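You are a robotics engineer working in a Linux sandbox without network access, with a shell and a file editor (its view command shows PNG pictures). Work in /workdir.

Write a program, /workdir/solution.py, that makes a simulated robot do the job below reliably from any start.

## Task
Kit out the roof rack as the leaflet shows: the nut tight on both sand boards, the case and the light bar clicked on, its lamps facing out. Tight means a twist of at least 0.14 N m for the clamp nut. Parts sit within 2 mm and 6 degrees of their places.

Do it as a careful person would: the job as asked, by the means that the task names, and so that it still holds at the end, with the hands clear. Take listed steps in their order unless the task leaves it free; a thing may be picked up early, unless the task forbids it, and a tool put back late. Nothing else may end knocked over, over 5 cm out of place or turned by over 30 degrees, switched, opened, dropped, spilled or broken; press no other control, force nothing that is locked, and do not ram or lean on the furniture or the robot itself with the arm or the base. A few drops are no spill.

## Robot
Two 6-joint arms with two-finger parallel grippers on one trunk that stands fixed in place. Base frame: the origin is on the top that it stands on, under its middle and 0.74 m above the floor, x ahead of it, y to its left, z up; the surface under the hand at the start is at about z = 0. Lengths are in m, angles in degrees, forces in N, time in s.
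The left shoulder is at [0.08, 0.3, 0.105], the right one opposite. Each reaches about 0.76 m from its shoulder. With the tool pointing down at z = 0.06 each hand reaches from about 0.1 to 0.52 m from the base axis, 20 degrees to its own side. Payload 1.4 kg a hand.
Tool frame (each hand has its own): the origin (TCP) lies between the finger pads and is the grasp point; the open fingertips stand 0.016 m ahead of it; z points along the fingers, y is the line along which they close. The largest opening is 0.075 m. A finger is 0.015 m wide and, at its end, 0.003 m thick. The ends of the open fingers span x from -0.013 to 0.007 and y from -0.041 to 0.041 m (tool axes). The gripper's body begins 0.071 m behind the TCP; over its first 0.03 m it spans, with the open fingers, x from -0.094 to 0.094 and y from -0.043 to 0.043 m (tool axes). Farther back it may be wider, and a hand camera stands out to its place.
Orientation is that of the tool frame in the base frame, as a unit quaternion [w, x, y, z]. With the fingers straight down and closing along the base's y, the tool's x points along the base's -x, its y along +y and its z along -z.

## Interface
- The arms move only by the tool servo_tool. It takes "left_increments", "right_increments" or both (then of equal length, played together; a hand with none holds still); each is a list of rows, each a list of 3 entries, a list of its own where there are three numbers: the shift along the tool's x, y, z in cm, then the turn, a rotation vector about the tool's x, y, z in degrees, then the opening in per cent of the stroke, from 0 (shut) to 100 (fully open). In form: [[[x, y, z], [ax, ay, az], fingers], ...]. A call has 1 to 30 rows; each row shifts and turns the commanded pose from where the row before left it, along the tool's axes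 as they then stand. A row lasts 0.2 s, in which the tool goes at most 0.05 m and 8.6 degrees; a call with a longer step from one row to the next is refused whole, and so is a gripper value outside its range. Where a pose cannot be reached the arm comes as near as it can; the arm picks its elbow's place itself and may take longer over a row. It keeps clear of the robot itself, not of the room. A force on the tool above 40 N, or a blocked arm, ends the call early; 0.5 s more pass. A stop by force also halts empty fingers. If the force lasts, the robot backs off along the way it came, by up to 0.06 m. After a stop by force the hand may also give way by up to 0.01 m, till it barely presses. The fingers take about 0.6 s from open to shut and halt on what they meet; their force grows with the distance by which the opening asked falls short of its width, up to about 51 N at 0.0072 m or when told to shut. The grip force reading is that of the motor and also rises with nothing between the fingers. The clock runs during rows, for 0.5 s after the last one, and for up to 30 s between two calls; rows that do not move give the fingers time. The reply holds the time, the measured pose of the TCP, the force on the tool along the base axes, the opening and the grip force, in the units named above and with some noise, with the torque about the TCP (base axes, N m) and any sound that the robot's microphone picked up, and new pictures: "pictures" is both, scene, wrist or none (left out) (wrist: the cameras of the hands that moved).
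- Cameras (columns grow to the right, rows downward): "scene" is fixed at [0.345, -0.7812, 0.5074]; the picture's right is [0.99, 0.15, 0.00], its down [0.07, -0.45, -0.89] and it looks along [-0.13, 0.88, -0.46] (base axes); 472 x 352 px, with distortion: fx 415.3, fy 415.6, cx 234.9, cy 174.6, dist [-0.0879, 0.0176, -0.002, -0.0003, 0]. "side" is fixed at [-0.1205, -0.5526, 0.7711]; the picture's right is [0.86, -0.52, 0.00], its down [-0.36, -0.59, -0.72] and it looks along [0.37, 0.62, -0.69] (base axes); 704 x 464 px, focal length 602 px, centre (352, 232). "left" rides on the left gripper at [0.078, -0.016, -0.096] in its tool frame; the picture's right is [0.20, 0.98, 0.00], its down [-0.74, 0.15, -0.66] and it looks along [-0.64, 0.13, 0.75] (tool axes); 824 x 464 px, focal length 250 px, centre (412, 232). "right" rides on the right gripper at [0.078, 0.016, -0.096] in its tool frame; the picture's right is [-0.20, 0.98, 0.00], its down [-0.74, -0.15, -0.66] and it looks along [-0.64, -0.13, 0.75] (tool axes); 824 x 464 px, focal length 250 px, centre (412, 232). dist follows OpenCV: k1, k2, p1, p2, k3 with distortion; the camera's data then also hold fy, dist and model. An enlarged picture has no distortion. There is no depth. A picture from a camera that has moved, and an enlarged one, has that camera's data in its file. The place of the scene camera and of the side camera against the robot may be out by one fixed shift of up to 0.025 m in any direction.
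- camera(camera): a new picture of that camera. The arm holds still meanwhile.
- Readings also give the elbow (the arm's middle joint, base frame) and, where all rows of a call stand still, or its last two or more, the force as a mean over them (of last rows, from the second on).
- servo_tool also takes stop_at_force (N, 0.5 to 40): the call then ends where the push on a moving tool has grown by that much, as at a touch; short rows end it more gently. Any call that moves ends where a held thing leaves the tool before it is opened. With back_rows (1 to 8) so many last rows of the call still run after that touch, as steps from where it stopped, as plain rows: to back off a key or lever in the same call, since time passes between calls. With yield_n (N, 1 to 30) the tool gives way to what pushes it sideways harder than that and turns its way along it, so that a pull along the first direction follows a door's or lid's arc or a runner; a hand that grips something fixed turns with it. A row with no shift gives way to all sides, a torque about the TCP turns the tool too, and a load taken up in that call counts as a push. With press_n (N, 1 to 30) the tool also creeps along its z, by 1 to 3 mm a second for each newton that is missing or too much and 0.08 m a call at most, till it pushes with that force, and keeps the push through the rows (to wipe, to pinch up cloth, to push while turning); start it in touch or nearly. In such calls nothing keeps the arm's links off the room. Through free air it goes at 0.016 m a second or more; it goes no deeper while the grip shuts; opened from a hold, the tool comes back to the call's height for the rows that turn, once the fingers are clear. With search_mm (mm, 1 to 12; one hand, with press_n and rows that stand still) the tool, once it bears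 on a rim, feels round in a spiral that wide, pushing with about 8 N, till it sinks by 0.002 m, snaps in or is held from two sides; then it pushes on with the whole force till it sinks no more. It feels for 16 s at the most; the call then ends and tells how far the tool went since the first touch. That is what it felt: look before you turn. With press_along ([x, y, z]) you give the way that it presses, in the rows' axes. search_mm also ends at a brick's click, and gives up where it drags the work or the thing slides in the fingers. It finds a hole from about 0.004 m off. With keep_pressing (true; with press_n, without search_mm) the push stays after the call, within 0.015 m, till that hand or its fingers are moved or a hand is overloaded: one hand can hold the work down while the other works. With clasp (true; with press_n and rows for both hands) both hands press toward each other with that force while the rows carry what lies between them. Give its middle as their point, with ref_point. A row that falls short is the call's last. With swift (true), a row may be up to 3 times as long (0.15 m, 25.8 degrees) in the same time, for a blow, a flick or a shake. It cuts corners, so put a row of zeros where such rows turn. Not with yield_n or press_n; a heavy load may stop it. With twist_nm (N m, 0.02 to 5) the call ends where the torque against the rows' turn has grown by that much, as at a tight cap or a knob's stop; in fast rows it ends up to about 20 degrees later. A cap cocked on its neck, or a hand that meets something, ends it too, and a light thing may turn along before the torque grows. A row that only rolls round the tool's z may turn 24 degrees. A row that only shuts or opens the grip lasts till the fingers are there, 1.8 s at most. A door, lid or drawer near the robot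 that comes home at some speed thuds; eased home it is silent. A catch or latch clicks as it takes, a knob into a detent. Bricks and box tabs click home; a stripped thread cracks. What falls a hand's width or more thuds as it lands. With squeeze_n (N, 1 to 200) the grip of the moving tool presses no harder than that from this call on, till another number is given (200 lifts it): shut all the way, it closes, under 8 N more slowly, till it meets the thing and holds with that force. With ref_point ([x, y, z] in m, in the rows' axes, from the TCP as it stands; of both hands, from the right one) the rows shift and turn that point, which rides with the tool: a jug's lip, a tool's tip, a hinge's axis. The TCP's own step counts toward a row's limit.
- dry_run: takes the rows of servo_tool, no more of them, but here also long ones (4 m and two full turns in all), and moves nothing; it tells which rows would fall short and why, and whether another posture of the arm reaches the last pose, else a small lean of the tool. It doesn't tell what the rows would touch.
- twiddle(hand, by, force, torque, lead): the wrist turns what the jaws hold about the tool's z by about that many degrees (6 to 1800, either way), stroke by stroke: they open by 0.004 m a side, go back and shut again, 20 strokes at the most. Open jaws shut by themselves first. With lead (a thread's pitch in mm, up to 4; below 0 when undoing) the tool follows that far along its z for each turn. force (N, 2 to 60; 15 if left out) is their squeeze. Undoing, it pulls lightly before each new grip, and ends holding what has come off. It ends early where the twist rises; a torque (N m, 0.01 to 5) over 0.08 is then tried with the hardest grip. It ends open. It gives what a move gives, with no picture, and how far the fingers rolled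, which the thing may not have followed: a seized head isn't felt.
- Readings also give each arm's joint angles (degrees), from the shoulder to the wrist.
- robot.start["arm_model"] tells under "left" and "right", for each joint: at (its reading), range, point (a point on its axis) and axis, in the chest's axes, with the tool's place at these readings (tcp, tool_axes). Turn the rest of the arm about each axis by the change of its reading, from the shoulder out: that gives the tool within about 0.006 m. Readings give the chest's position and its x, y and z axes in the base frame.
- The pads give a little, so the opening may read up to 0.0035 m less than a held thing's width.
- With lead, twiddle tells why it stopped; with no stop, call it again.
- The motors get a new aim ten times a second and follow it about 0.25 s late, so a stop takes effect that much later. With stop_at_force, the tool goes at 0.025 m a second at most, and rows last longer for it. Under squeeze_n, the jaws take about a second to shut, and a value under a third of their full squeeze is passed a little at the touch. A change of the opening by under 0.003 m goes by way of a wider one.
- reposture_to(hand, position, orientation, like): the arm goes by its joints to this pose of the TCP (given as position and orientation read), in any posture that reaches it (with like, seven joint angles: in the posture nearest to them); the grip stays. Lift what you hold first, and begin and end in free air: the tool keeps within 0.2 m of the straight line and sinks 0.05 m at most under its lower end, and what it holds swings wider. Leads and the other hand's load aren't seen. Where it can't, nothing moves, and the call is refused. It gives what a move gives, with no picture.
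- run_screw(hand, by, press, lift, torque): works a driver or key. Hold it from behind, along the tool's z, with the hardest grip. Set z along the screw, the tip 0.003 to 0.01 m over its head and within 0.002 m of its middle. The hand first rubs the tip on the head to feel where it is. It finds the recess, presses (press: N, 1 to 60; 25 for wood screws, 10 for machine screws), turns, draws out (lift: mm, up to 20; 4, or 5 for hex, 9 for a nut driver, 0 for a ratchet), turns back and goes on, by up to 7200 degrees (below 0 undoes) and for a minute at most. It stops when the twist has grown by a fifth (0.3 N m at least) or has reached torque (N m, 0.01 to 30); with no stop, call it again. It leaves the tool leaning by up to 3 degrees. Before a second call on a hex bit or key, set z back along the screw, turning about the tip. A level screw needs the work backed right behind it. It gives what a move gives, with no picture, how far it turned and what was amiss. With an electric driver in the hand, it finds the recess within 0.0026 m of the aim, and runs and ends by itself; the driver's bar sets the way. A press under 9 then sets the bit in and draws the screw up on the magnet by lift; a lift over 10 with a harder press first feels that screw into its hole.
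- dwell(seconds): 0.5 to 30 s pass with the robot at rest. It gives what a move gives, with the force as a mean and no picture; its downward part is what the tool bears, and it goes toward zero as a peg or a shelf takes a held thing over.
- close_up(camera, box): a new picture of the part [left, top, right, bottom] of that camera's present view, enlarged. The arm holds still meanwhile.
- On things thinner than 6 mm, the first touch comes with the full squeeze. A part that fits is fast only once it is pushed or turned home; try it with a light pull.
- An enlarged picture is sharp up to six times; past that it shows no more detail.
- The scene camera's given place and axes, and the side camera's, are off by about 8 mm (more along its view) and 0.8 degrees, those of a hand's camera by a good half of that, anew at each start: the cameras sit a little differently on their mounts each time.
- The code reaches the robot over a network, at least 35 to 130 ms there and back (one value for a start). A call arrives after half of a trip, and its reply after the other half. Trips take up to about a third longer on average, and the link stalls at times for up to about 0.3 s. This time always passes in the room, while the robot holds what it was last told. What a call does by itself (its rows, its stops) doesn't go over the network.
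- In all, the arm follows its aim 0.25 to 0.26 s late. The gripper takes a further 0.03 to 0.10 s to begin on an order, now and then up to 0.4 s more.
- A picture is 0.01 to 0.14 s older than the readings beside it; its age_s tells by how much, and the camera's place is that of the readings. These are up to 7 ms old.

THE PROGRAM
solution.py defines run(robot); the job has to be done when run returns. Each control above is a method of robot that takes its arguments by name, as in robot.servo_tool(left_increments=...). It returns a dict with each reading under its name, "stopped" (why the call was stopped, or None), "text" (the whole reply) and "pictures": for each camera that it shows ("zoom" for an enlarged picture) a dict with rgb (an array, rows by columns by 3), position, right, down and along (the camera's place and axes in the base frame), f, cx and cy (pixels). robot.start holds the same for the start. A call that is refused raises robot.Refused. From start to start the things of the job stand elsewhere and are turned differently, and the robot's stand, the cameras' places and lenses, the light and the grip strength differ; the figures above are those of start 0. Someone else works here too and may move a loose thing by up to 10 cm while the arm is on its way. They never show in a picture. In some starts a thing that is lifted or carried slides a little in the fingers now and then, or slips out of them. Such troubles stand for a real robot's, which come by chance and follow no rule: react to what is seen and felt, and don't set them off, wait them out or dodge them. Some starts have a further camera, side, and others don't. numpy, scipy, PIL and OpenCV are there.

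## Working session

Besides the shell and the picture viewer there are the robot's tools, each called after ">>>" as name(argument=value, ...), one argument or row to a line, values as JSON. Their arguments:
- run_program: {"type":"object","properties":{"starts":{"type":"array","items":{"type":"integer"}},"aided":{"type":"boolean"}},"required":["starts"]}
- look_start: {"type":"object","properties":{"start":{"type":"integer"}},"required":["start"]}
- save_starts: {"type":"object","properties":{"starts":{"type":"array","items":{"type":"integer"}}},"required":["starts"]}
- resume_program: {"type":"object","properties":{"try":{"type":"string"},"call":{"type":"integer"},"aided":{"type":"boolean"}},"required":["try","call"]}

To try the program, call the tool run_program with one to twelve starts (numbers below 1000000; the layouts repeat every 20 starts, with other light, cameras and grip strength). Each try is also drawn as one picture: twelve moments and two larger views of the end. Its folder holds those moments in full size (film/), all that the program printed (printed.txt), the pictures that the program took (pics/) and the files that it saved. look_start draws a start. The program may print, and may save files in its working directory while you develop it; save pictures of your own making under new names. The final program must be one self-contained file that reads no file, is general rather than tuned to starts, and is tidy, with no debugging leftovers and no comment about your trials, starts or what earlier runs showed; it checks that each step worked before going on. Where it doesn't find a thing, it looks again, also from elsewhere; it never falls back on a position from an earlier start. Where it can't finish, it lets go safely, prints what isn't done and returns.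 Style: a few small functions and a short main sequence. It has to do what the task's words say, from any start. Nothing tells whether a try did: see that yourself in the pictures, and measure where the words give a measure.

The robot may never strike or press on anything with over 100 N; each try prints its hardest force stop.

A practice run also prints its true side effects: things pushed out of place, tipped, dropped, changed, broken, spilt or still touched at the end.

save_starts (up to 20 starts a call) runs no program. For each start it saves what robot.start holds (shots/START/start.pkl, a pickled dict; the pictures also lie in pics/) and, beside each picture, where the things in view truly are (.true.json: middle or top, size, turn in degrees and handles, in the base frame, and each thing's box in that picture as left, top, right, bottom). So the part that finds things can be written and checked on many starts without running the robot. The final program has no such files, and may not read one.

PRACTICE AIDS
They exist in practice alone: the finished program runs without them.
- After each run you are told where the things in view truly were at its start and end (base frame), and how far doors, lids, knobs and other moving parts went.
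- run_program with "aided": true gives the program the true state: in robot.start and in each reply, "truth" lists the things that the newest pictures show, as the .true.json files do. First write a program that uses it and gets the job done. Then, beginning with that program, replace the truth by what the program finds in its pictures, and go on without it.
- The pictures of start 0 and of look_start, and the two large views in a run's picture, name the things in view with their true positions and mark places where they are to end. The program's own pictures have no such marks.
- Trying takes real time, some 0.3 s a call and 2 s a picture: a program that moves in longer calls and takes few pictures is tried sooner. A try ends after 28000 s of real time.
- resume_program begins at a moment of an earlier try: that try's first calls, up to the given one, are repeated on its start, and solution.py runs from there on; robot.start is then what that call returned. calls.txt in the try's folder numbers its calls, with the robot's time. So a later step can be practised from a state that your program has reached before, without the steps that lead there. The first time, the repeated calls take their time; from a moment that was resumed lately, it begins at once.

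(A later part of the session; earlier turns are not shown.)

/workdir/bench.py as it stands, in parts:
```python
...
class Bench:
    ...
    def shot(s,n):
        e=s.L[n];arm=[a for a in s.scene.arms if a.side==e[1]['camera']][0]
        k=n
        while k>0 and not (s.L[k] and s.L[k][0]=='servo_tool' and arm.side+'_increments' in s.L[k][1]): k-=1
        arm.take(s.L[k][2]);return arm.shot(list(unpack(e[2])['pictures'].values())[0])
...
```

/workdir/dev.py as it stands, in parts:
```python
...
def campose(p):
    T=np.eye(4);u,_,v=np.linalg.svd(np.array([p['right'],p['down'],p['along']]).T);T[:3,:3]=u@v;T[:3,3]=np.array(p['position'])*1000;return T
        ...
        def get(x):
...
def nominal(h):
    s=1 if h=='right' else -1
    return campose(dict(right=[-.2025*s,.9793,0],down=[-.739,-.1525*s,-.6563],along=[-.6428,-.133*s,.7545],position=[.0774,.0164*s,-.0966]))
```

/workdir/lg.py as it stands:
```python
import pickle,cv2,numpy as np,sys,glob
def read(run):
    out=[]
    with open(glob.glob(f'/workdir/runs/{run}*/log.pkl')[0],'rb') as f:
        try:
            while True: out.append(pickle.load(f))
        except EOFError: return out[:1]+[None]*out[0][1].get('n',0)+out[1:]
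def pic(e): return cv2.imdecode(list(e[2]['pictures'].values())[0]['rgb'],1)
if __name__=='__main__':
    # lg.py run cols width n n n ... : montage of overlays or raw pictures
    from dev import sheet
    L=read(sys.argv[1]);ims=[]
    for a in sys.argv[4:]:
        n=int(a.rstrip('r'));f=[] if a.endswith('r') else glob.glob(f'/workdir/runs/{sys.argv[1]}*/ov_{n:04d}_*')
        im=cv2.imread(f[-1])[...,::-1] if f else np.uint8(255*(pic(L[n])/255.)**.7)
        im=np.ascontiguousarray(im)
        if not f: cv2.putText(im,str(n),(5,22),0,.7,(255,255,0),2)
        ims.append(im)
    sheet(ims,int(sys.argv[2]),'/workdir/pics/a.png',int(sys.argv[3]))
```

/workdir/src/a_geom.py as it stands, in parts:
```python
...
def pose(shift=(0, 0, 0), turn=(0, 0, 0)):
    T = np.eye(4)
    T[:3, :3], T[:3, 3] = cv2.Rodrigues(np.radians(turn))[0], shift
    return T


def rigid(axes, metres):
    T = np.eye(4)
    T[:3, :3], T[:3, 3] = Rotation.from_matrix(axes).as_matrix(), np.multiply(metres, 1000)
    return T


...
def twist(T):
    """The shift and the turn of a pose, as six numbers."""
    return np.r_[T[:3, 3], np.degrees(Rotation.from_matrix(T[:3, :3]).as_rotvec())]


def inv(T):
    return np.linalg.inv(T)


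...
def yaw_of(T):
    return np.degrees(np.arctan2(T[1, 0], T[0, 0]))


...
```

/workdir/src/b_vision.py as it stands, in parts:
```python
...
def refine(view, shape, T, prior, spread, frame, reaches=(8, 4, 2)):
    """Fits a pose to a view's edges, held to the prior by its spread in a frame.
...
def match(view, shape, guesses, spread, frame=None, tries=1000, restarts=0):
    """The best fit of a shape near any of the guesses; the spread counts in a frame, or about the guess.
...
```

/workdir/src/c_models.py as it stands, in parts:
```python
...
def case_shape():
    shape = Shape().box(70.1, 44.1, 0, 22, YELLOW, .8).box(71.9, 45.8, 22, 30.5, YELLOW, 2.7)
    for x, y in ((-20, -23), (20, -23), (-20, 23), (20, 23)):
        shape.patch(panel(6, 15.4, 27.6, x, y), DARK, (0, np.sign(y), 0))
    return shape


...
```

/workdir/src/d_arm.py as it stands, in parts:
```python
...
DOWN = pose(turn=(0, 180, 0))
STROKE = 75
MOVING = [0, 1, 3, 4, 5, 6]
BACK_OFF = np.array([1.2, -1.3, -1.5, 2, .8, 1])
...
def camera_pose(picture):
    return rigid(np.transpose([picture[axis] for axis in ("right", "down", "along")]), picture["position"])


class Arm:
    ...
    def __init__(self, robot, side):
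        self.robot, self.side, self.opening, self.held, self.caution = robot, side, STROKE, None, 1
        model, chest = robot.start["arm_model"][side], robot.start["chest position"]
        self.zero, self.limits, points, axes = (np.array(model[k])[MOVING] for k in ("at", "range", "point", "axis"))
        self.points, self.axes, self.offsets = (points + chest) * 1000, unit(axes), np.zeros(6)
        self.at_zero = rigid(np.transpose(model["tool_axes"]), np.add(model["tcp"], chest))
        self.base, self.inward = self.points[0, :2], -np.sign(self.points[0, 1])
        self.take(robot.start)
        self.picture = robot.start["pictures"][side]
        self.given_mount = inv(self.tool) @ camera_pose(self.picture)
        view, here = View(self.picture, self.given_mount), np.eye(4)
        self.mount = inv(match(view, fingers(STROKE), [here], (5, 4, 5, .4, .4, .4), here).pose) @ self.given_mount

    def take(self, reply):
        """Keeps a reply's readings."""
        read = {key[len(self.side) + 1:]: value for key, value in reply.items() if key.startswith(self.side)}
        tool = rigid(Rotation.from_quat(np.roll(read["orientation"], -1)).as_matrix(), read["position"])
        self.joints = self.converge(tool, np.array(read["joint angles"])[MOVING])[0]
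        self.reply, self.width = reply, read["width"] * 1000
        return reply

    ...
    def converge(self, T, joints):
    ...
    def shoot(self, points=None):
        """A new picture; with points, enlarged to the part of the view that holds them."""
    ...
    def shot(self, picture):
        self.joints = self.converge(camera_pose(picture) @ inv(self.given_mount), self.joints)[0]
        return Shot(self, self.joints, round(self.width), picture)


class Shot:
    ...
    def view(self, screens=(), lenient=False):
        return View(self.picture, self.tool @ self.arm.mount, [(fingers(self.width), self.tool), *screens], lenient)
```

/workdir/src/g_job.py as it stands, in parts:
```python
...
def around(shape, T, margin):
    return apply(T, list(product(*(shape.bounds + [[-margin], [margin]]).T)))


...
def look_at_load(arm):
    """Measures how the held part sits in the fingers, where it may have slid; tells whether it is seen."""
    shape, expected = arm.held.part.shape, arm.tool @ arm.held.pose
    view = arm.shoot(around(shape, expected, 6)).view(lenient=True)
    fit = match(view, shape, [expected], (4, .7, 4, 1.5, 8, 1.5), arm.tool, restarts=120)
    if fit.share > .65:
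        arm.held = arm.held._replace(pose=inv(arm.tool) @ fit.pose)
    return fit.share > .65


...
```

View /workdir/pics/a.png

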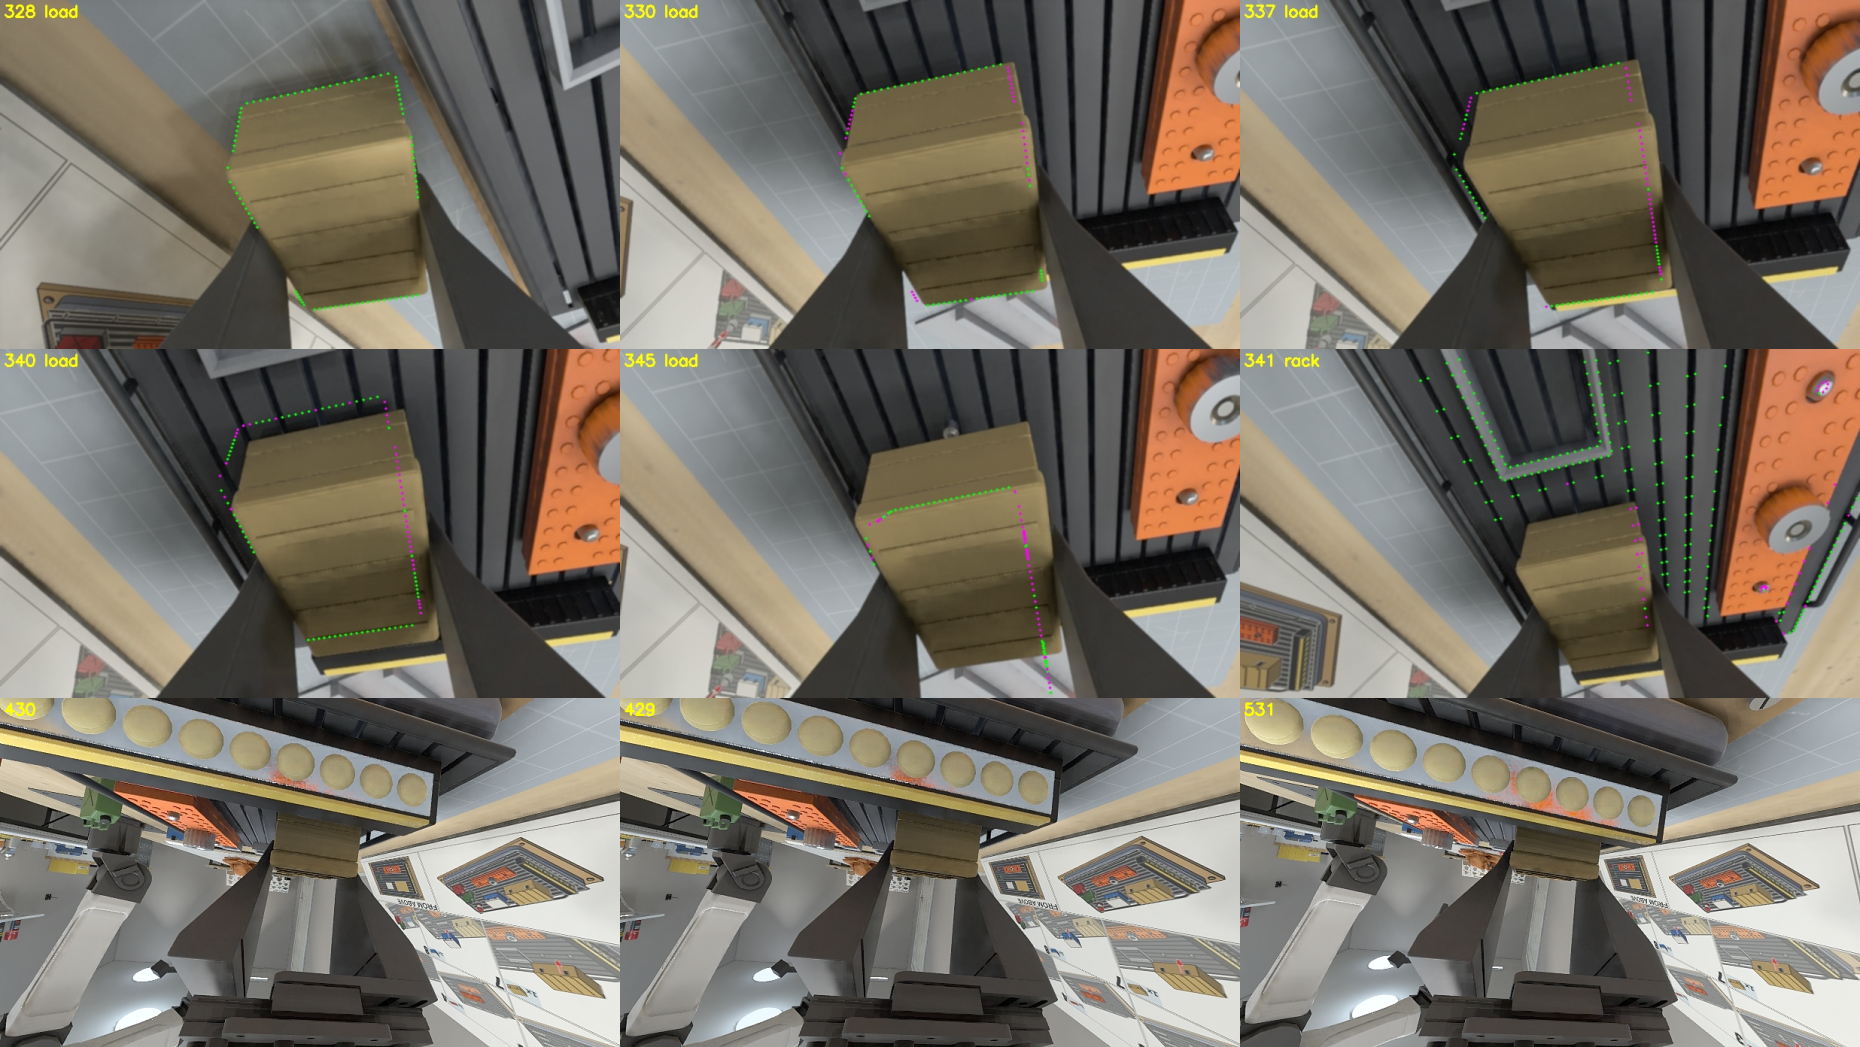

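```bash
cd /workdir; cat > t31.py <<'EOF'
from devs import *
import lg
L=lg.read('021_start41')
def tool(r,h): return rigid(Rotation.from_quat(np.roll(r[h+'_orientation'],-1)).as_matrix(),r[h+'_position'])
for n in (328,330,337,340,345):
    print(n,L[n][0],[k for k in L[n][2] if k!='text'][:4],twist(inv(tool(L[n-1][2],'right'))@campose(L[n][2]['pictures']['zoom'])@inv(nominal('right'))),L[n][2]['pictures']['zoom'].get('age_s'))
L=lg.read('021_start42')
for n in (138,139,140,617,618,619):
    print(n,L[n][0],len(L[n][1].get('right_increments',[])),L[n][2].get('right_joint angles'),L[n][2].get('left_joint angles'),[l for l in L[n][2]['text'].split('\n') if not l.startswith(('left_','right_','chest'))])
EOF
python3 t31.py | cut -c1-900; sed -n 1,14p runs/021_start42/log.txt | cut -c1-200;  awk -F'[][|]' '$2>=113 && $2<=165' runs/021_start42/log.txt | grep -v " off \| move " | cut -c1-160
```

```text
328 close_up ['stopped', '2.22 times; it has an f, cx and cy of its own', 'pictures'] [ 1.9  0.3  0.5 -0.   0.1  0.1] 0.036
330 close_up ['stopped', '2.27 times; it has an f, cx and cy of its own', 'pictures'] [ 2.2  0.4  0.  -0.   0.1  0.1] 0.032
337 close_up ['stopped', '2.29 times; it has an f, cx and cy of its own', 'pictures'] [1.9 0.6 0.2 0.  0.1 0.1] 0.039
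340 close_up ['stopped', '2.28 times; it has an f, cx and cy of its own', 'pictures'] [ 1.4  0.7  0.3 -0.1  0.   0.1] 0.024
345 close_up ['stopped', '2.29 times; it has an f, cx and cy of its own', 'pictures'] [ 1.6  0.8  0.3 -0.1 -0.1  0.1] 0.032
138 servo_tool 9 [86.3, 33.2, 0.0, 56.3, 83.6, 92.4, -79.3] [-52.5, -17.5, 0.0, 103.1, 84.2, 90.3, 0.3] ['time: 253.0', 'right hand out of reach, approached as far as the arm can: row 1 (row 1: the arm would meet the other arm; short by 0.006 m and 1.0 degrees)', "right joints allow a turn about the tool's z of: [0.0, -30.0]"]
139 servo_tool 9 [86.3, 33.2, 0.0, 56.3, 83.6, 92.4, -79.3] [-52.5, -17.5, 0.0, 103.1, 84.2, 90.3, 0.3] ['time: 253.8', 'right hand out of reach, approached as far as the arm can: row 1 (row 1: the arm would meet the other arm; short by 0.006 m and 1.0 degrees)', "right joints allow a turn about the tool's z of: [0.0, -30.0]"]
140 servo_tool 18 [88.7, 42.3, 0.0, 67.6, 69.5, 92.1, -87.7] [-52.5, -17.5, 0.0, 103.0, 84.2, 90.3, 0.3] ['time: 257.9', "right hand out of reach, approached as far as the arm can: row 17 (row 17: the arm would meet the robot's body; short by 0.003 m and 0.0 degrees)", "right joints allow a turn about the tool's z of: [0.0, -20.0]"]
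617 close_up 0 None None ['3.54 times; it has an f, cx and cy of its own']
618 dry_run 15 None None ["right hand would fall short: row 11, 12, 13, 14, 15 (row 11: the arm would meet the robot's body; short by 0.01 m and 7.0 degrees; another posture of the arm reaches the last pose)"]
619 dry_run 15 None None ["right hand would fall short: row 11, 12, 13, 14, 15 (row 11: the arm would meet the robot's body; short by 0.01 m and 7.0 degrees; another posture of the arm reaches the last pose)"]
[56|450s] SURVEY rack [201.8  30.3   0.    0.    0.   -1.7] sightings [8, 7] [array([-1.7,  0.4, -0. , -0.5, -1.8, -7.4]), array([ 1.6, -0.1, -0.8, -4. ,  0.1, -0. ])] [array([440.8, -18.1,  -0.6]), a
     first sand board [274.6 199.   12.7   0.1  -0.2 174.1] 
     second sand board [277.1 255.2  12.3   0.1   1.6 173.6] 
     clamp nut [135.6 149.4  -0.1   0.1   0.1  -0.1] 
     light bar [387.8 180.3  -0.5   0.5   0.1  69.7] 
     cargo case [ 273.5 -294.4   -1.3    0.1    0.2  -86.4] 
     cool box [ 180.4 -218.9   -0.3   -0.3   -0.5   91.5] 
     green jerry can [ -59.8 -136.    -0.6    0.     0.2   69.3] 
     red jerry can [ 104.1 -130.9   -1.     0.1    0.3   19.7] 
     extinguisher [384.5  -0.8   1.1  -0.    0.   90.7]
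[56|450s] #### MOUNT first sand board
[59|469s]    measure share 0.83 n 131 [272.6 196.8  12.5   0.3   0.8 174.2] True
[59|469s]  = inspect True
[59|469s]      off [168.5 -65.8 -21.5   0.6   0.3  85.9]
     clamp nut [135.6 149.4  -0.1   0.1   0.1  -0.1] 
[115|614s]    measure share 0.84 n 87 [134.6 147.6  -0.8   0.2   0.3  -0. ] True
[115|614s]  = inspect True
[115|616s] PLAN clamp nut [134.6 147.6  -0.8   0.2   0.3  -0. ] 16.5 ('right', array([  0. ,  -0. ,  18.7,   0. ,  -0. , 180. ]), array([201.8,  30.3,  46. ,   
[118|627s]    CALL servo_tool {} t 237.3 [([0.1385, 0.1226, 0.1555], [0.0, -1.5, -0.7], -0.06, -78.6)] | stopped: None | right hand out of reach, approached as 
[119|628s]    measure share 0.87 n 91 [130.  152.5   1.2   0.7   0.7   2.5] True
[120|630s]    CALL servo_tool {} t 238.9 [([0.1375, 0.1254, 0.1509], [1.0, -0.3, 1.3], -0.03, -79.3)] | stopped: None | right hand out of reach, approached as f
[121|631s]    CALL servo_tool {} t 239.7 [([0.1374, 0.1254, 0.1508], [0.3, -1.6, 1.4], -0.03, -79.3)] | stopped: None | right hand out of reach, approached as f
[122|632s]    CALL servo_tool {} t 240.5 [([0.1374, 0.1254, 0.1507], [0.6, -0.9, 0.4], -0.04, -79.3)] | stopped: None | right hand out of reach, approached as f
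[123|633s]    CALL servo_tool {} t 241.3 [([0.1374, 0.1254, 0.1507], [1.4, -2.2, 1.5], -0.04, -79.3)] | stopped: None | right hand out of reach, approached as f
[124|634s]    CALL servo_tool {} t 242.2 [([0.1374, 0.1254, 0.1506], [1.0, -2.0, 1.1], 0.01, -79.3)] | stopped: None | right hand out of reach, approached as fa
[125|635s]    CALL servo_tool {} t 243.0 [([0.1374, 0.1254, 0.1506], [1.4, -1.2, 1.0], -0.02, -79.3)] | stopped: None | right hand out of reach, approached as f
[126|637s]    measure share 0.88 n 92 [129.2 152.5   1.2   0.9   0.8   2.5] True
[127|638s]    CALL servo_tool {} t 244.2 [([0.1374, 0.1254, 0.1505], [0.9, -1.6, 0.6], -0.01, -79.3)] | stopped: None | right hand out of reach, approached as f
[128|639s]    CALL servo_tool {} t 245.0 [([0.1374, 0.1254, 0.1505], [1.2, -2.9, 1.3], -0.01, -79.3)] | stopped: None | right hand out of reach, approached as f
[129|640s]    CALL servo_tool {} t 245.8 [([0.1374, 0.1254, 0.1504], [1.3, -2.5, 0.7], -0.07, -79.3)] | stopped: None | right hand out of reach, approached as f
[130|640s]    CALL servo_tool {} t 246.7 [([0.1374, 0.1254, 0.1504], [1.0, -1.7, 0.4], -0.02, -79.3)] | stopped: None | right hand out of reach, approached as f
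[131|641s]    CALL servo_tool {} t 247.5 [([0.1374, 0.1256, 0.1501], [1.7, -1.5, -0.3], 0.0, -79.3)] | stopped: None | right hand out of reach, approached as fa
[132|642s]    CALL servo_tool {} t 248.3 [([0.1374, 0.1256, 0.1501], [0.9, -1.5, -0.3], -0.08, -79.3)] | stopped: None | right hand out of reach, approached as 
[133|644s]    measure share 0.88 n 92 [129.1 152.6   1.2   1.    0.8   2.6] True
[134|645s]    CALL servo_tool {} t 249.7 [([0.1374, 0.1256, 0.15], [1.1, -1.0, 0.2], -0.01, -79.3)] | stopped: None | right hand out of reach, approached as far
[135|646s]    CALL servo_tool {} t 250.5 [([0.1373, 0.1256, 0.15], [0.3, -1.6, 0.7], -0.02, -79.3)] | stopped: None | right hand out of reach, approached as far
[136|646s]    CALL servo_tool {} t 251.3 [([0.1373, 0.1256, 0.1499], [0.9, -1.1, 0.2], -0.07, -79.3)] | stopped: None | right hand out of reach, approached as f
[137|647s]    CALL servo_tool {} t 252.1 [([0.1373, 0.1256, 0.1499], [0.7, -1.3, 0.9], -0.04, -79.3)] | stopped: None | right hand out of reach, approached as f
[138|648s]    CALL servo_tool {} t 253.0 [([0.1373, 0.1256, 0.1498], [1.3, -1.4, 0.8], -0.05, -79.3)] | stopped: None | right hand out of reach, approached as f
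[139|649s]    CALL servo_tool {} t 253.8 [([0.1373, 0.1256, 0.1498], [0.2, -2.9, 0.8], -0.02, -79.3)] | stopped: None | right hand out of reach, approached as f
[140|654s]    CALL servo_tool {} t 257.9 [([0.1203, 0.148, 0.0349], [-0.3, -0.4, 0.7], -0.09, -87.7)] | stopped: None | right hand out of reach, approached as f
[140|654s]   ! pick the right arm was stopped: it would meet the robot
[140|654s]  = put_back 
[140|654s] #### MOUNT clamp nut
[141|656s]    CALL servo_tool {} t 259.5 [([0.1209, 0.1391, 0.065], [-0.4, -6.8, -1.8], -0.03, -87.7)] | stopped: None | right hand out of reach, approached as 
[142|657s]    CALL servo_tool {} t 260.4 [([0.1209, 0.1391, 0.065], [0.5, -6.3, -2.5], 0.0, -87.7)] | stopped: None | right hand out of reach, approached as far
[143|661s]    CALL servo_tool {} t 263.2 [([0.2045, 0.2353, 0.1596], [2.0, 3.4, 1.4], -0.21, 13.8)] | stopped: None | left hand out of reach, approached as far 
[145|666s]    measure share 0.00 n 0 [129.1 152.6   1.2   0.    0.    2.6] False
[145|666s]  = inspect False
[146|669s]    CALL servo_tool {} t 267.2 [([0.1698, 0.4322, 0.1913], [1.3, -2.5, -0.1], 0.09, 1.4)] | stopped: None | left hand out of reach, approached as far 
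[147|671s]    CALL servo_tool {} t 268.4 [([0.1208, 0.1376, 0.0667], [0.2, -5.5, -1.3], -0.04, -87.8)] | stopped: None | right hand out of reach, approached as 
[149|674s]    CALL servo_tool {} t 269.6 [([0.1208, 0.1376, 0.0667], [0.5, -5.7, -1.8], -0.03, -87.8)] | stopped: None | right hand out of reach, approached as 
[151|678s]    CALL servo_tool {} t 270.8 [([0.1208, 0.1376, 0.0667], [0.4, -5.3, -1.5], -0.01, -87.8)] | stopped: None | right hand out of reach, approached as 
[153|680s]    CALL dry_run {} t None [] | stopped: None | right hand would fall short: row 1, 2, 3, 4 (row 1: the arm would meet the other arm; short by 0.02 m 
[154|681s]    CALL servo_tool {} t 272.1 [([0.1208, 0.1376, 0.0668], [0.1, -4.4, -1.9], -0.01, -87.8)] | stopped: None | right hand out of reach, approached as 
[156|685s]    CALL servo_tool {} t 273.5 [([0.1208, 0.1376, 0.0668], [0.3, -5.3, -1.7], -0.02, -87.8)] | stopped: None | right hand out of reach, approached as 
[158|689s]    CALL servo_tool {} t 275.1 [([0.1208, 0.1376, 0.0668], [0.2, -5.1, -1.6], -0.02, -87.8)] | stopped: None | right hand out of reach, approached as 
[159|691s]    CALL servo_tool {} t 275.9 [([0.1209, 0.1376, 0.0668], [-0.2, -5.7, -1.9], -0.09, -87.8)] | stopped: None | right hand out of reach, approached as
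[161|694s]    CALL servo_tool {} t 277.2 [([0.1209, 0.1376, 0.0668], [-0.3, -3.9, -1.7], -0.04, -87.8)] | stopped: None | right hand out of reach, approached as
[162|696s]    CALL servo_tool {} t 278.0 [([0.1209, 0.1376, 0.0668], [0.3, -5.4, -1.0], -0.08, -87.8)] | stopped: None | right hand out of reach, approached as 
[164|699s]    CALL servo_tool {} t 279.3 [([0.1209, 0.1376, 0.0668], [0.3, -3.7, -0.8], -0.04, -87.8)] | stopped: None | right hand out of reach, approached as 
[165|700s]    CALL servo_tool {} t 280.1 [([0.1209, 0.1376, 0.0668], [0.4, -5.3, -1.6], -0.07, -87.8)] | stopped: None | right hand out of reach, approached as 
```

```bash
cd /workdir; cat bench.py; cat > t32.py <<'EOF'
from bench import *
b=Bench('021_start41',307)
shape=case_shape()
sh=b.shot(328);v=sh.view(lenient=True)
held=inv(pose((-5.1,.2,29.7),(.4,-11.8,0))@DOWN)
for n in (328,330,337,340,345):
    sh=b.shot(n);v=sh.view(lenient=True);e=sh.tool@held
    f=refine(v,shape,e,e,np.array((4, .7, 4, 1.5, 8, 1.5)),sh.tool,(4,3,2))
    f2=match(v,shape,[e],(4, .7, 4, 1.5, 8, 1.5),sh.tool,restarts=120)
    print(n,[(round(x.share,2),twist(inv(x.pose)@sh.tool@DOWN)) for x in (f,f2)])
EOF
python3 t32.py
```

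```text
from devs import *
import lg
def unpack(r):
    r=dict(r);r['pictures']={k:{**p,'rgb':cv2.imdecode(p['rgb'],1)} for k,p in r.get('pictures',{}).items()};return r
class Bench:
    def __init__(s,run,snap):
        s.L=lg.read(run);d=glob.glob(f'/workdir/runs/{run}*')[0]
        class R: start=unpack(s.L[0][2])
        s.scene=Scene([Arm(R,'right'),Arm(R,'left')]);s.restore(f'{d}/snap_{snap}.pkl')
    def restore(s,f):
        st=pickle.load(open(f,'rb'));vars(s.scene).update(st['scene'])
        for o,d in zip(s.scene.arms+s.scene.parts,st['arms']+st['parts']): vars(o).update(d)
    def shot(s,n):
        e=s.L[n];arm=[a for a in s.scene.arms if a.side==e[1]['camera']][0]
        k=n
        while k>0 and not (s.L[k] and s.L[k][0]=='servo_tool' and arm.side+'_increments' in s.L[k][1]): k-=1
        arm.take(s.L[k][2]);return arm.shot(list(unpack(e[2])['pictures'].values())[0])
def calib(make,par,free,obs,reaches=(6,6,4,3,2,2),prior=None,sig=3.):
    """obs: dict(views=[...],T,prior,spread,frame)"""
    par=dict(par);p0=dict(par);n=len(free)
    for reach in reaches:
        sh=make(par);D=[]
        for k in free:
            for e in (1e-4,-1e-4):
                s2=make({**par,k:par[k]+e})
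                if s2.rows.shape==sh.rows.shape: break
            D.append((s2.rows-sh.rows)/e)
        D=np.array(D);H=np.eye(n)/sig**2;b=np.array([(p0[k]-par[k]) for k in free])/sig**2;tot=[];back=[];shares=[]
        for k,(v,s) in (prior or {}).items(): i=free.index(k);H[i,i]+=1/s**2;b[i]+=(v-par[k])/s**2
        for o in obs:
            Js=[];ms=[];ws=[];fr=o.get('frame',o['prior'])
            for v in o['views']:
                l=Outline(v,sh,o['T'])
                if not len(l.point): continue
                R=int(round(reach*max(1,v.f/500)));off,suit=l.crossings(R);j=(suit*np.exp(-.5*(off/(R*.6))**2)).argmax(1);e=np.arange(len(j));m=off[e,j]
                Jp=((D[:,l.index,:3]*(l.out@o['T'][:3,:3])[None]).sum(2)+D[:,l.index,15])*l.gain
                Js.append(np.c_[Jp.T,l.slopes(fr)]);ms.append(m);ws.append(l.weight*suit[e,j]/(1+(m/(R*.5))**2)**2);shares.append(l.weight@((np.abs(m)<1.2)&(suit[e,j]>.15))/l.weight.sum())
            J=np.vstack(Js);m=np.concatenate(ms);w=np.concatenate(ws);A=J.T*w@J;c=J.T@(w*m)
            F=np.diag(1/np.square(o['spread']));A[n:,n:]+=F;c[n:]-=F@twist(inv(fr)@o['T']@inv(o['prior'])@fr)
            I=np.linalg.inv(A[n:,n:]);S=A[:n,n:]@I;H+=A[:n,:n]-S@A[n:,:n];b+=c[:n]-S@c[n:];tot.append(np.sqrt(w@m**2/w.sum()));back.append((o,I,c[n:],A[n:,:n],fr))
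        d=np.linalg.solve(H,b)
        for k,x in zip(free,d): par[k]+=x
        for o,I,c,B,fr in back: e=I@(c-B@d);o['T']=fr@pose(e[:3],e[3:])@inv(fr)@o['T']
    sd=np.sqrt(np.diag(np.linalg.inv(H)))
    print('rms',np.round(np.mean(tot),3),'share',np.round(np.mean(shares),3),' '.join(f'{k}={par[k]:.2f}({s:.2f})' for k,s in zip(free,sd)))
    return par
def hits(shape,obs):
    seen=np.zeros(len(shape.rows));good=seen.copy()
    for o in obs:
        for v in o['views']:
            l=Outline(v,shape,o['T'])
            if len(l.point):
                off,suit=l.crossings(2);seen[l.index]+=1;good[l.index]+=((np.abs(off)<1.2)&(suit>.15)).any(1)
    return seen,good
328 [(np.float64(1.0), array([ -5.1,   0. ,  29.5,   0.3, -11.9,  -0.2])), (np.float64(1.0), array([ -5.1,   0. ,  29.5,   0.3, -11.9,  -0.2]))]
330 [(np.float64(0.97), array([ -5. ,  -0. ,  29.5,   0.3, -12. ,  -0.1])), (np.float64(0.98), array([ -5. ,  -0. ,  29.5,   0.3, -12. ,  -0.1]))]
337 [(np.float64(1.0), array([ -4.6,  -0.1,  28.9,   0. , -11.5,  -0.3])), (np.float64(1.0), array([ -4.6,  -0.1,  28.9,   0. , -11.5,  -0.3]))]
340 [(np.float64(1.0), array([-4.5, -0.1, 29.2,  0.4, -9.3, -0.1])), (np.float64(1.0), array([-4.5, -0.1, 29.2,  0.4, -9.3, -0.1]))]
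345 [(np.float64(0.98), array([-4.7, -0. , 29.3,  0.5, -9.5, -0. ])), (np.float64(0.98), array([-4.7, -0. , 29.3,  0.5, -9.5, -0. ]))]
```

```bash
cd /workdir; cat > t32.py <<'EOF'
from bench import *
b=Bench('021_start41',307);a=b.scene.arms[0]
for n in (313,318,321,328,330,337,340,345):
    a.take(b.L[n-1][2]);T=a.tool
    sh=b.shot(n)
    print(n,b.L[n-1][0],twist(inv(T)@sh.tool), b.L[n-1][2]['right_position'],b.L[n-1][2]['right_orientation'])
print(twist(inv(a.given_mount)@nominal('right')),twist(inv(a.mount)@nominal('right')))
shape=case_shape();held=inv(pose((-5.1,.2,29.7),(.4,-11.8,0))@DOWN)
held=inv(pose((-5.1,.2,29.7),(.4,-11.8,0))@DOWN)
for n in (330,337):
    a.take(b.L[n-1][2]);e=a.tool@held
    sh=b.shot(n);v=sh.view(lenient=True)
    f2=match(v,shape,[e],(4, .7, 4, 1.5, 8, 1.5),sh.tool,restarts=120)
    print(n,[(round(x.share,2),twist(inv(x.pose)@sh.tool@DOWN)) for x in (f2,)])
EOF
python3 t32.py
```

```text
313 servo_tool [ 0.2  2.1 -0.4 -0.1 -0.1 -0. ] [0.4574, -0.0814, 0.0487] [0.084, -0.578, 0.81, 0.057]
318 servo_tool [ 0.3  1.9 -0.4 -0.1  0.   0. ] [0.4562, -0.0793, 0.0561] [0.107, -0.57, 0.812, 0.065]
321 servo_tool [ 1.3  1.2  0.2 -0.2  0.1  0.1] [0.4556, -0.0791, 0.0542] [0.106, -0.572, 0.811, 0.063]
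328 servo_tool [ 0.   1.6 -0.1 -0.1  0.   0. ] [0.4519, -0.0823, 0.0484] [0.09, -0.571, 0.814, 0.066]
330 servo_tool [ 0.4  1.7 -0.6 -0.1  0.   0. ] [0.3702, -0.0402, 0.084] [0.093, -0.694, 0.71, 0.074]
337 servo_tool [ 0.1  1.9 -0.3 -0.1  0.1 -0. ] [0.3616, -0.0356, 0.0742] [0.079, -0.699, 0.708, 0.066]
340 servo_tool [-0.4  2.  -0.3 -0.1 -0.   0. ] [0.3621, -0.0367, 0.0658] [0.078, -0.699, 0.708, 0.065]
345 servo_tool [-0.2  2.1 -0.3 -0.1 -0.1  0. ] [0.362, -0.0357, 0.0913] [0.076, -0.7, 0.707, 0.064]
[ 1.4  1.5  0.5 -0.   0.1 -0. ] [-2.   1.6 -3.   0.1  0.1  0.1]
330 [(np.float64(0.8), array([-5.7,  1.4, 31.7,  0.3, -9.4, -0.1]))]
337 [(np.float64(0.79), array([-5.1,  1.9, 30.4,  0.4, -9.8, -0. ]))]
```

```bash
cd /workdir; cat > t33.py <<'EOF'
from devs import *
import lg
def tool(r,h): return rigid(Rotation.from_quat(np.roll(r[h+'_orientation'],-1)).as_matrix(),r[h+'_position'])
np.set_printoptions(precision=2)
for run in ('021_start41','021_start42','021_start48'):
  L=lg.read(run)
  for h in ('right','left'):
    r=L[0][2];print(run,h,'start',twist(inv(tool(r,h))@campose(r['pictures'][h])@inv(nominal(h))),r['pictures'][h]['position'],r[h+'_position'])
    D=[]
    for n in range(2,len(L)):
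        if L[n][0] in('camera','close_up') and L[n][1]['camera']==h and L[n-1][0]=='servo_tool' and h+'_increments' in L[n-1][1]:
            D.append(twist(inv(tool(L[n-1][2],h))@campose(list(L[n][2]['pictures'].values())[0])@inv(nominal(h))))
    print('      later',np.median(D,0),np.std(D,0),len(D))
print(L[2][2].keys(), L[2][2]['text'][:600])
EOF
python3 t33.py
```

```text
021_start41 right start [ 1.87 -1.34  0.62  0.08  0.05  0.08] [ 0.32 -0.28  0.22] [0.3986, -0.2952, 0.1192]
      later [ 1.61  0.51  0.31 -0.03  0.01  0.11] [0.89 0.9  0.26 0.06 0.06 0.07] 64
021_start41 left start [ 0.57 -1.09 -0.15  0.11 -0.1   0.02] [0.32 0.28 0.21] [0.3956, 0.295, 0.1133]
      later [ 0.01  0.15  0.21  0.04 -0.01 -0.01] [0.72 0.71 0.49 0.08 0.07 0.08] 66
021_start42 right start [ 0.13  0.7   0.71 -0.05 -0.15  0.12] [ 0.32 -0.28  0.22] [0.397, -0.2953, 0.1193]
      later [ 0.52 -0.56  0.41 -0.01 -0.05  0.08] [0.65 0.68 0.2  0.08 0.08 0.09] 80
021_start42 left start [ 1.26  0.74  0.01 -0.15 -0.08 -0.01] [0.32 0.28 0.22] [0.3978, 0.2953, 0.1191]
      later [ 0.98  0.57 -0.02 -0.04 -0.02  0.01] [0.57 0.64 0.23 0.08 0.09 0.07] 105
021_start48 right start [ 1.22 -0.21  0.28 -0.12 -0.11  0.1 ] [ 0.32 -0.28  0.22] [0.3968, -0.2954, 0.1201]
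      later [ 1.05  0.06  0.27 -0.01 -0.04  0.06] [0.51 0.5  0.23 0.07 0.07 0.05] 96
021_start48 left start [ 0.92 -0.29 -0.47 -0.09 -0.05  0.01] [0.32 0.28 0.22] [0.3978, 0.2954, 0.1261]
      later [ 0.37  0.07  0.14 -0.02  0.01  0.03] [0.41 0.39 0.24 0.05 0.06 0.05] 35
dict_keys(['stopped', 'text', 'time', 'left_position', 'left_orientation', 'left_wrist_force', 'left_torque', 'left_width', 'left_grasp_force', 'left_joint angles', 'left_elbow', 'right_position', 'right_orientation', 'right_wrist_force', 'right_torque', 'right_width', 'right_grasp_force', 'right_joint angles', 'right_elbow', "right joints allow a turn about the tool's z of", 'chest position', 'chest axes', 'pictures']) time: 5.9
left_position: [0.1889, 0.4516, 0.2004]
left_orientation: [0.115, -0.415, 0.901, 0.056]
left_wrist_force: [1.6, 1.3, 1.9]
left_torque: [-0.01, 0.04, -0.03]
left_width: 0.0749
left_grasp_force: 0.0
left_joint angles: [-49.3, -16.8, 0.0, 100.5, 81.6, 90.3, 0.2]
left_elbow: [0.0254, 0.2575, 0.3586]
right_position: [0.3022, -0.3626, 0.204]
right_orientation: [0.092, -0.494, 0.861, -0.085]
right_wrist_force: [2.8, 0.4, 2.1]
right_torque: [0.06, 0.04, 0.02]
right_width: 0.0747
right_grasp_force: 0.1
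right_joint angles: [-3.9, -11.9, 0.0, 98.0, 79.6, 92.2, -63.9]
right_elbow: [0.0273, -0.29
```

```bash
cd /workdir; cat > t33.py <<'EOF'
from devs import *
import lg
def tool(r,h): return rigid(Rotation.from_quat(np.roll(r[h+'_orientation'],-1)).as_matrix(),r[h+'_position'])
np.set_printoptions(precision=2)
L=lg.read('021_start41');h='right';last=None;prev=None
for n in list(range(2,30))+list(range(306,346)):
    e=L[n]
    if e[0]=='servo_tool':
        T=tool(e[2],h)
        if h+'_increments' not in e[1] and last is not None: print(n,'   idle',(T-last)[:3,3])
        last=T;prev=None
    elif e[0] in('camera','close_up') and e[1]['camera']==h:
        C=campose(list(e[2]['pictures'].values())[0])@inv(nominal(h))
        print(n,e[0],(C-last)[:3,3],twist(C@inv(last))[3:],'' if prev is None else (C-prev)[:3,3], 'at',C[:3,3].round(),round(yaw_of(C@DOWN)));prev=C
print(nominal('right'),e[2]['text'])
EOF
python3 t33.py
```

```text
3 camera [-1.29 -1.73 -0.41] [ 0.08 -0.02 -0.13]  at [ 301. -364.  204.] 60
5 camera [-0.32 -1.25 -0.51] [-0.12  0.08 -0.07]  at [ 326. -234.  201.] 90
7 camera [-0.71 -1.04 -0.11] [-0.05  0.08  0.01]  at [ 244. -119.  205.] 121
9 camera [-0.29 -0.89 -0.57] [-0.02  0.04 -0.02]  at [ 112. -107.  205.] 150
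11 camera [-1.35 -1.54 -0.78] [ 0.04  0.06 -0.12]  at [ 235. -131.  203.] 45
13 camera [-2.07 -1.05 -0.22] [ 0.16  0.09 -0.33]  at [ 239. -122.  205.] -55
15 camera [-1.58 -0.25 -0.95] [-0.1  -0.03 -0.17]  at [ 326. -227.  203.] -61
17 camera [-2.05 -1.07 -0.42] [-0.12  0.01 -0.  ]  at [ 301. -361.  202.] -15
19 camera [-1.5   0.   -0.16] [ 0.13 -0.02 -0.11]  at [ 329. -375.  208.] -90
21 camera [-0.58 -0.17 -0.15] [-0.1   0.04 -0.19]  at [ 243. -427.  203.] -144
23    idle [-0.3 -0.5  0.1]
25    idle [0. 0. 0.]
27    idle [0.  0.  0.1]
29    idle [-0.1  0.1  0. ]
308    idle [17.5 -9.9  3.4]
310 camera [-0.52 -1.71 -0.8 ] [-0.12  0.11 -0.16]  at [461. -79.  99.] 118
311 close_up [-0.4 -1.7 -0.8] [-0.11  0.1  -0.16] [0.13 0.01 0.01] at [461. -79.  99.] 118
313 close_up [-1.31 -1.59 -0.54] [ 0.06  0.04 -0.03]  at [456. -83.  48.] 71
318 close_up [-1.18 -1.75 -0.75] [-0.06  0.04 -0.14]  at [455. -81.  55.] 70
321 close_up [-0.81 -2.82 -1.48] [-0.05  0.15 -0.19]  at [455. -82.  53.] 70
328 close_up [-0.88 -1.51 -0.95] [-0.06  0.06 -0.12]  at [451. -84.  47.] 70
330 close_up [-0.45 -2.11 -0.54] [-0.07  0.05 -0.12]  at [370. -42.  83.] 89
331 close_up [-1.16 -2.26 -1.06] [-0.13  0.12 -0.05] [-0.7  -0.15 -0.52] at [369. -42.  83.] 89
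337 close_up [-0.57 -1.84 -0.65] [-0.1  -0.01 -0.06]  at [361. -37.  74.] 89
338 close_up [-0.61 -2.   -0.93] [-0.14  0.03 -0.07] [-0.04 -0.15 -0.28] at [361. -38.  73.] 89
340 close_up [-0.7  -1.3  -0.55] [-0.04  0.08 -0.11]  at [361. -38.  65.] 89
341 close_up [-0.67 -1.26 -0.58] [-0.01  0.05 -0.11] [ 0.03  0.04 -0.04] at [361. -38.  65.] 89
345 close_up [-0.76 -1.54 -0.61] [ 0.06  0.08 -0.12]  at [361. -37.  91.] 89
[[ -0.2   -0.74  -0.64  77.4 ]
 [  0.98  -0.15  -0.13  16.4 ]
 [  0.    -0.66   0.75 -96.6 ]
 [  0.     0.     0.     1.  ]] 2.29 times; it has an f, cx and cy of its own
```

```bash
cd /workdir; cat > t33.py <<'EOF'
from devs import *
import lg
def tool(r,h): return rigid(Rotation.from_quat(np.roll(r[h+'_orientation'],-1)).as_matrix(),r[h+'_position'])
np.set_printoptions(precision=2)
for run in ('021_start41','021_start42','021_start48'):
  L=lg.read(run)
  for h in ('right','left'):
    A=[];b=[]
    for n in range(2,len(L)):
        if L[n][0] in('camera','close_up') and L[n][1]['camera']==h and L[n-1][0]=='servo_tool' and h+'_increments' in L[n-1][1]:
            T=tool(L[n-1][2],h);C=campose(list(L[n][2]['pictures'].values())[0])
            A.append(np.c_[T[:3,:3],np.eye(3)]);b.append((C-T)[:3,3])
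    A=np.vstack(A);b=np.concatenate(b);x=np.linalg.lstsq(A,b,rcond=None)[0];res=(A@x-b).reshape(-1,3)
    r=L[0][2];T=tool(r,h);C=campose(r['pictures'][h])
    print(run,h,x,'res',res.std(0),'start res',np.c_[T[:3,:3],np.eye(3)]@x-(C-T)[:3,3], r['chest position'])
EOF
python3 t33.py
```

```text
021_start41 right [ 78.22  16.16 -96.88  -1.04  -0.67  -0.77] res [0.25 0.29 0.27] start res [-0.08  0.16  0.07] [-0.0, -0.0001, 0.105]
021_start41 left [ 78.18 -16.31 -96.49   0.32  -0.98   0.12] res [0.34 0.25 0.46] start res [ 0.28 -0.01 -0.04] [-0.0, -0.0001, 0.105]
021_start42 right [ 78.24  16.24 -96.29   0.52   0.61  -0.09] res [0.27 0.2  0.21] start res [ 0.03 -0.33  0.5 ] [-0.0001, -0.0, 0.1051]
021_start42 left [ 78.22 -16.24 -96.34  -0.44   0.63   0.2 ] res [0.25 0.23 0.2 ] start res [0.14 0.31 0.11] [-0.0001, -0.0, 0.1051]
021_start48 right [ 78.19  16.2  -96.52  -0.78  -0.14  -0.28] res [0.19 0.17 0.2 ] start res [-0.19 -0.06  0.03] [-0.0001, -0.0, 0.105]
021_start48 left [ 78.26 -16.26 -96.14   0.    -0.58   0.43] res [0.23 0.19 0.21] start res [ 0.13 -0.03 -0.42] [-0.0001, -0.0, 0.105]
```

```bash
cd /workdir; python3 - <<'EOF'
p='src/d_arm.py';s=open(p).read()
s=s.replace('''        self.given_mount = inv(self.tool) @ camera_pose(self.picture)
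''','''        self.given_mount = inv(self.tool) @ camera_pose(self.picture)
        self.given_mount[:3, 3] = np.multiply(CAMERA, (1, self.inward, 1))
        self.bias = pose((self.tool @ self.given_mount - camera_pose(self.picture))[:3, 3])
''')
s=s.replace("self.converge(camera_pose(picture) @ inv(self.given_mount), self.joints)[0]","self.converge(self.bias @ camera_pose(picture) @ inv(self.given_mount), self.joints)[0]")
s=s.replace("STROKE = 75\n","STROKE, CAMERA = 75, (78.2, 16.2, -96.3)\n")
open(p,'w').write(s)
p='src/g_job.py';s=open(p).read()
s=s.replace('''    shape, expected = arm.held.part.shape, arm.tool @ arm.held.pose
    view = arm.shoot(around(shape, expected, 6)).view(lenient=True)
    fit = match(view, shape, [expected], (4, .7, 4, 1.5, 8, 1.5), arm.tool, restarts=120)''','''    shape = arm.held.part.shape
    view = arm.shoot(around(shape, arm.tool @ arm.held.pose, 6)).view(lenient=True)
    fit = match(view, shape, [arm.tool @ arm.held.pose], (4, .7, 4, 1.5, 8, 1.5), arm.tool, restarts=120)''')
open(p,'w').write(s)
EOF
awk -F'[][|]' '$2>=585 && $2<=617' runs/021_start42/log.txt | grep "measure\|load" | cut -c1-130;  awk -F'[][|]' '$2>=531' runs/021_start48/log.txt | grep "measure\|load" | cut -c1-130; ls runs/021_start48/ov_05[3-7]* runs/021_start42/ov_0[56][89]* | xargs -n1 basename | tr '\n' ' '; python3 lg.py 021_start42 2 700 589 589r; cp pics/a.png pics/b.png;  python3 lg.py 021_start48 3 600 534 534r 536r
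```

```text
[585|2057s]    measure share 1.00 n 62 [278.2  54.2  29.5   0.4   0.3 -92.4] True
[589|2068s]    measure share 0.91 n 135 [ 181.6 -220.8   -0.2   -0.5    0.   -87.6] True
[592|2075s]    measure share 0.95 n 126 [ 180.2 -220.2   -0.9   -0.6   -0.1  -87.5] True
[595|2079s]    measure share 0.98 n 131 [ 179.8 -219.7   -0.8   -0.6   -0.1  -87.5] True
[599|2087s]    load share 0.93 n 106 tool in part [ 0.1 -0.3 30.   0.1  0.6 89.8] w 44.8
[601|2093s]    load share 0.95 n 108 tool in part [ 0.1  0.2 30.7 -1.2  1.7 90. ] w 44.8
[606|2105s]    load share 0.95 n 109 tool in part [ 0.1  0.2 30.7 -1.2  1.7 89.9] w 44.8
[610|2117s]    load share 1.00 n 114 tool in part [ 0.1  0.2 30.6 -1.5  1.5 89.8] w 44.8
[617|2130s]    measure share 0.99 n 103 [274.6 -29.   28.8   0.1  -0.2 -91.5] True
[531|2031s]    measure share 0.92 n 22 [ 280.  -179.5   29.1    0.8   -0.4   91. ] True
[534|2038s]    measure share 0.83 n 44 [ 241.8 -295.1   -1.1   -0.1    0.1    1.7] True
[536|2047s]    measure share 0.78 n 41 [ 241.8 -294.1   -2.3   -0.1    0.3    1.6] True
[539|2053s]    measure share 0.89 n 48 [ 242.2 -294.8   -1.6   -0.2    0.2    1.7] True
[541|2056s]    measure share 0.87 n 46 [ 241.5 -294.8   -1.6   -0.2    0.2    1.8] True
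[545|2066s]    load share 0.84 n 26 tool in part [-1.5 -2.1 33.6  0.4 -0.3 60. ] w 13.3
[547|2075s]    load share 0.79 n 24 tool in part [-0.8 -1.4 32.1  0.7 -0.3 59.9] w 13.3
[554|2090s]    load share 0.90 n 28 tool in part [-0.2 -0.7 31.   0.4 -0.1 60.1] w 13.3
[563|2113s]    load share 0.74 n 22 tool in part [ 0.5  0.3 29.  -4.8  9.1 60. ] w 13.3
[570|2133s]    measure share 0.87 n 35 [ 377.7 -183.    28.5   -0.3    0.1  -89.5] True
ov_0584_rack.jpg ov_0585_measure.jpg ov_0589_measure.jpg ov_0592_measure.jpg ov_0595_measure.jpg ov_0599_load.jpg ov_0530_rack.jpg ov_0531_measure.jpg ov_0534_measure.jpg ov_0536_measure.jpg ov_0539_measure.jpg ov_0541_measure.jpg ov_0545_load.jpg ov_0547_load.jpg ov_0548_rack.jpg ov_0554_load.jpg ov_0555_rack.jpg ov_0563_load.jpg ov_0564_rack.jpg ov_0569_rack.jpg ov_0570_measure.jpg 
```

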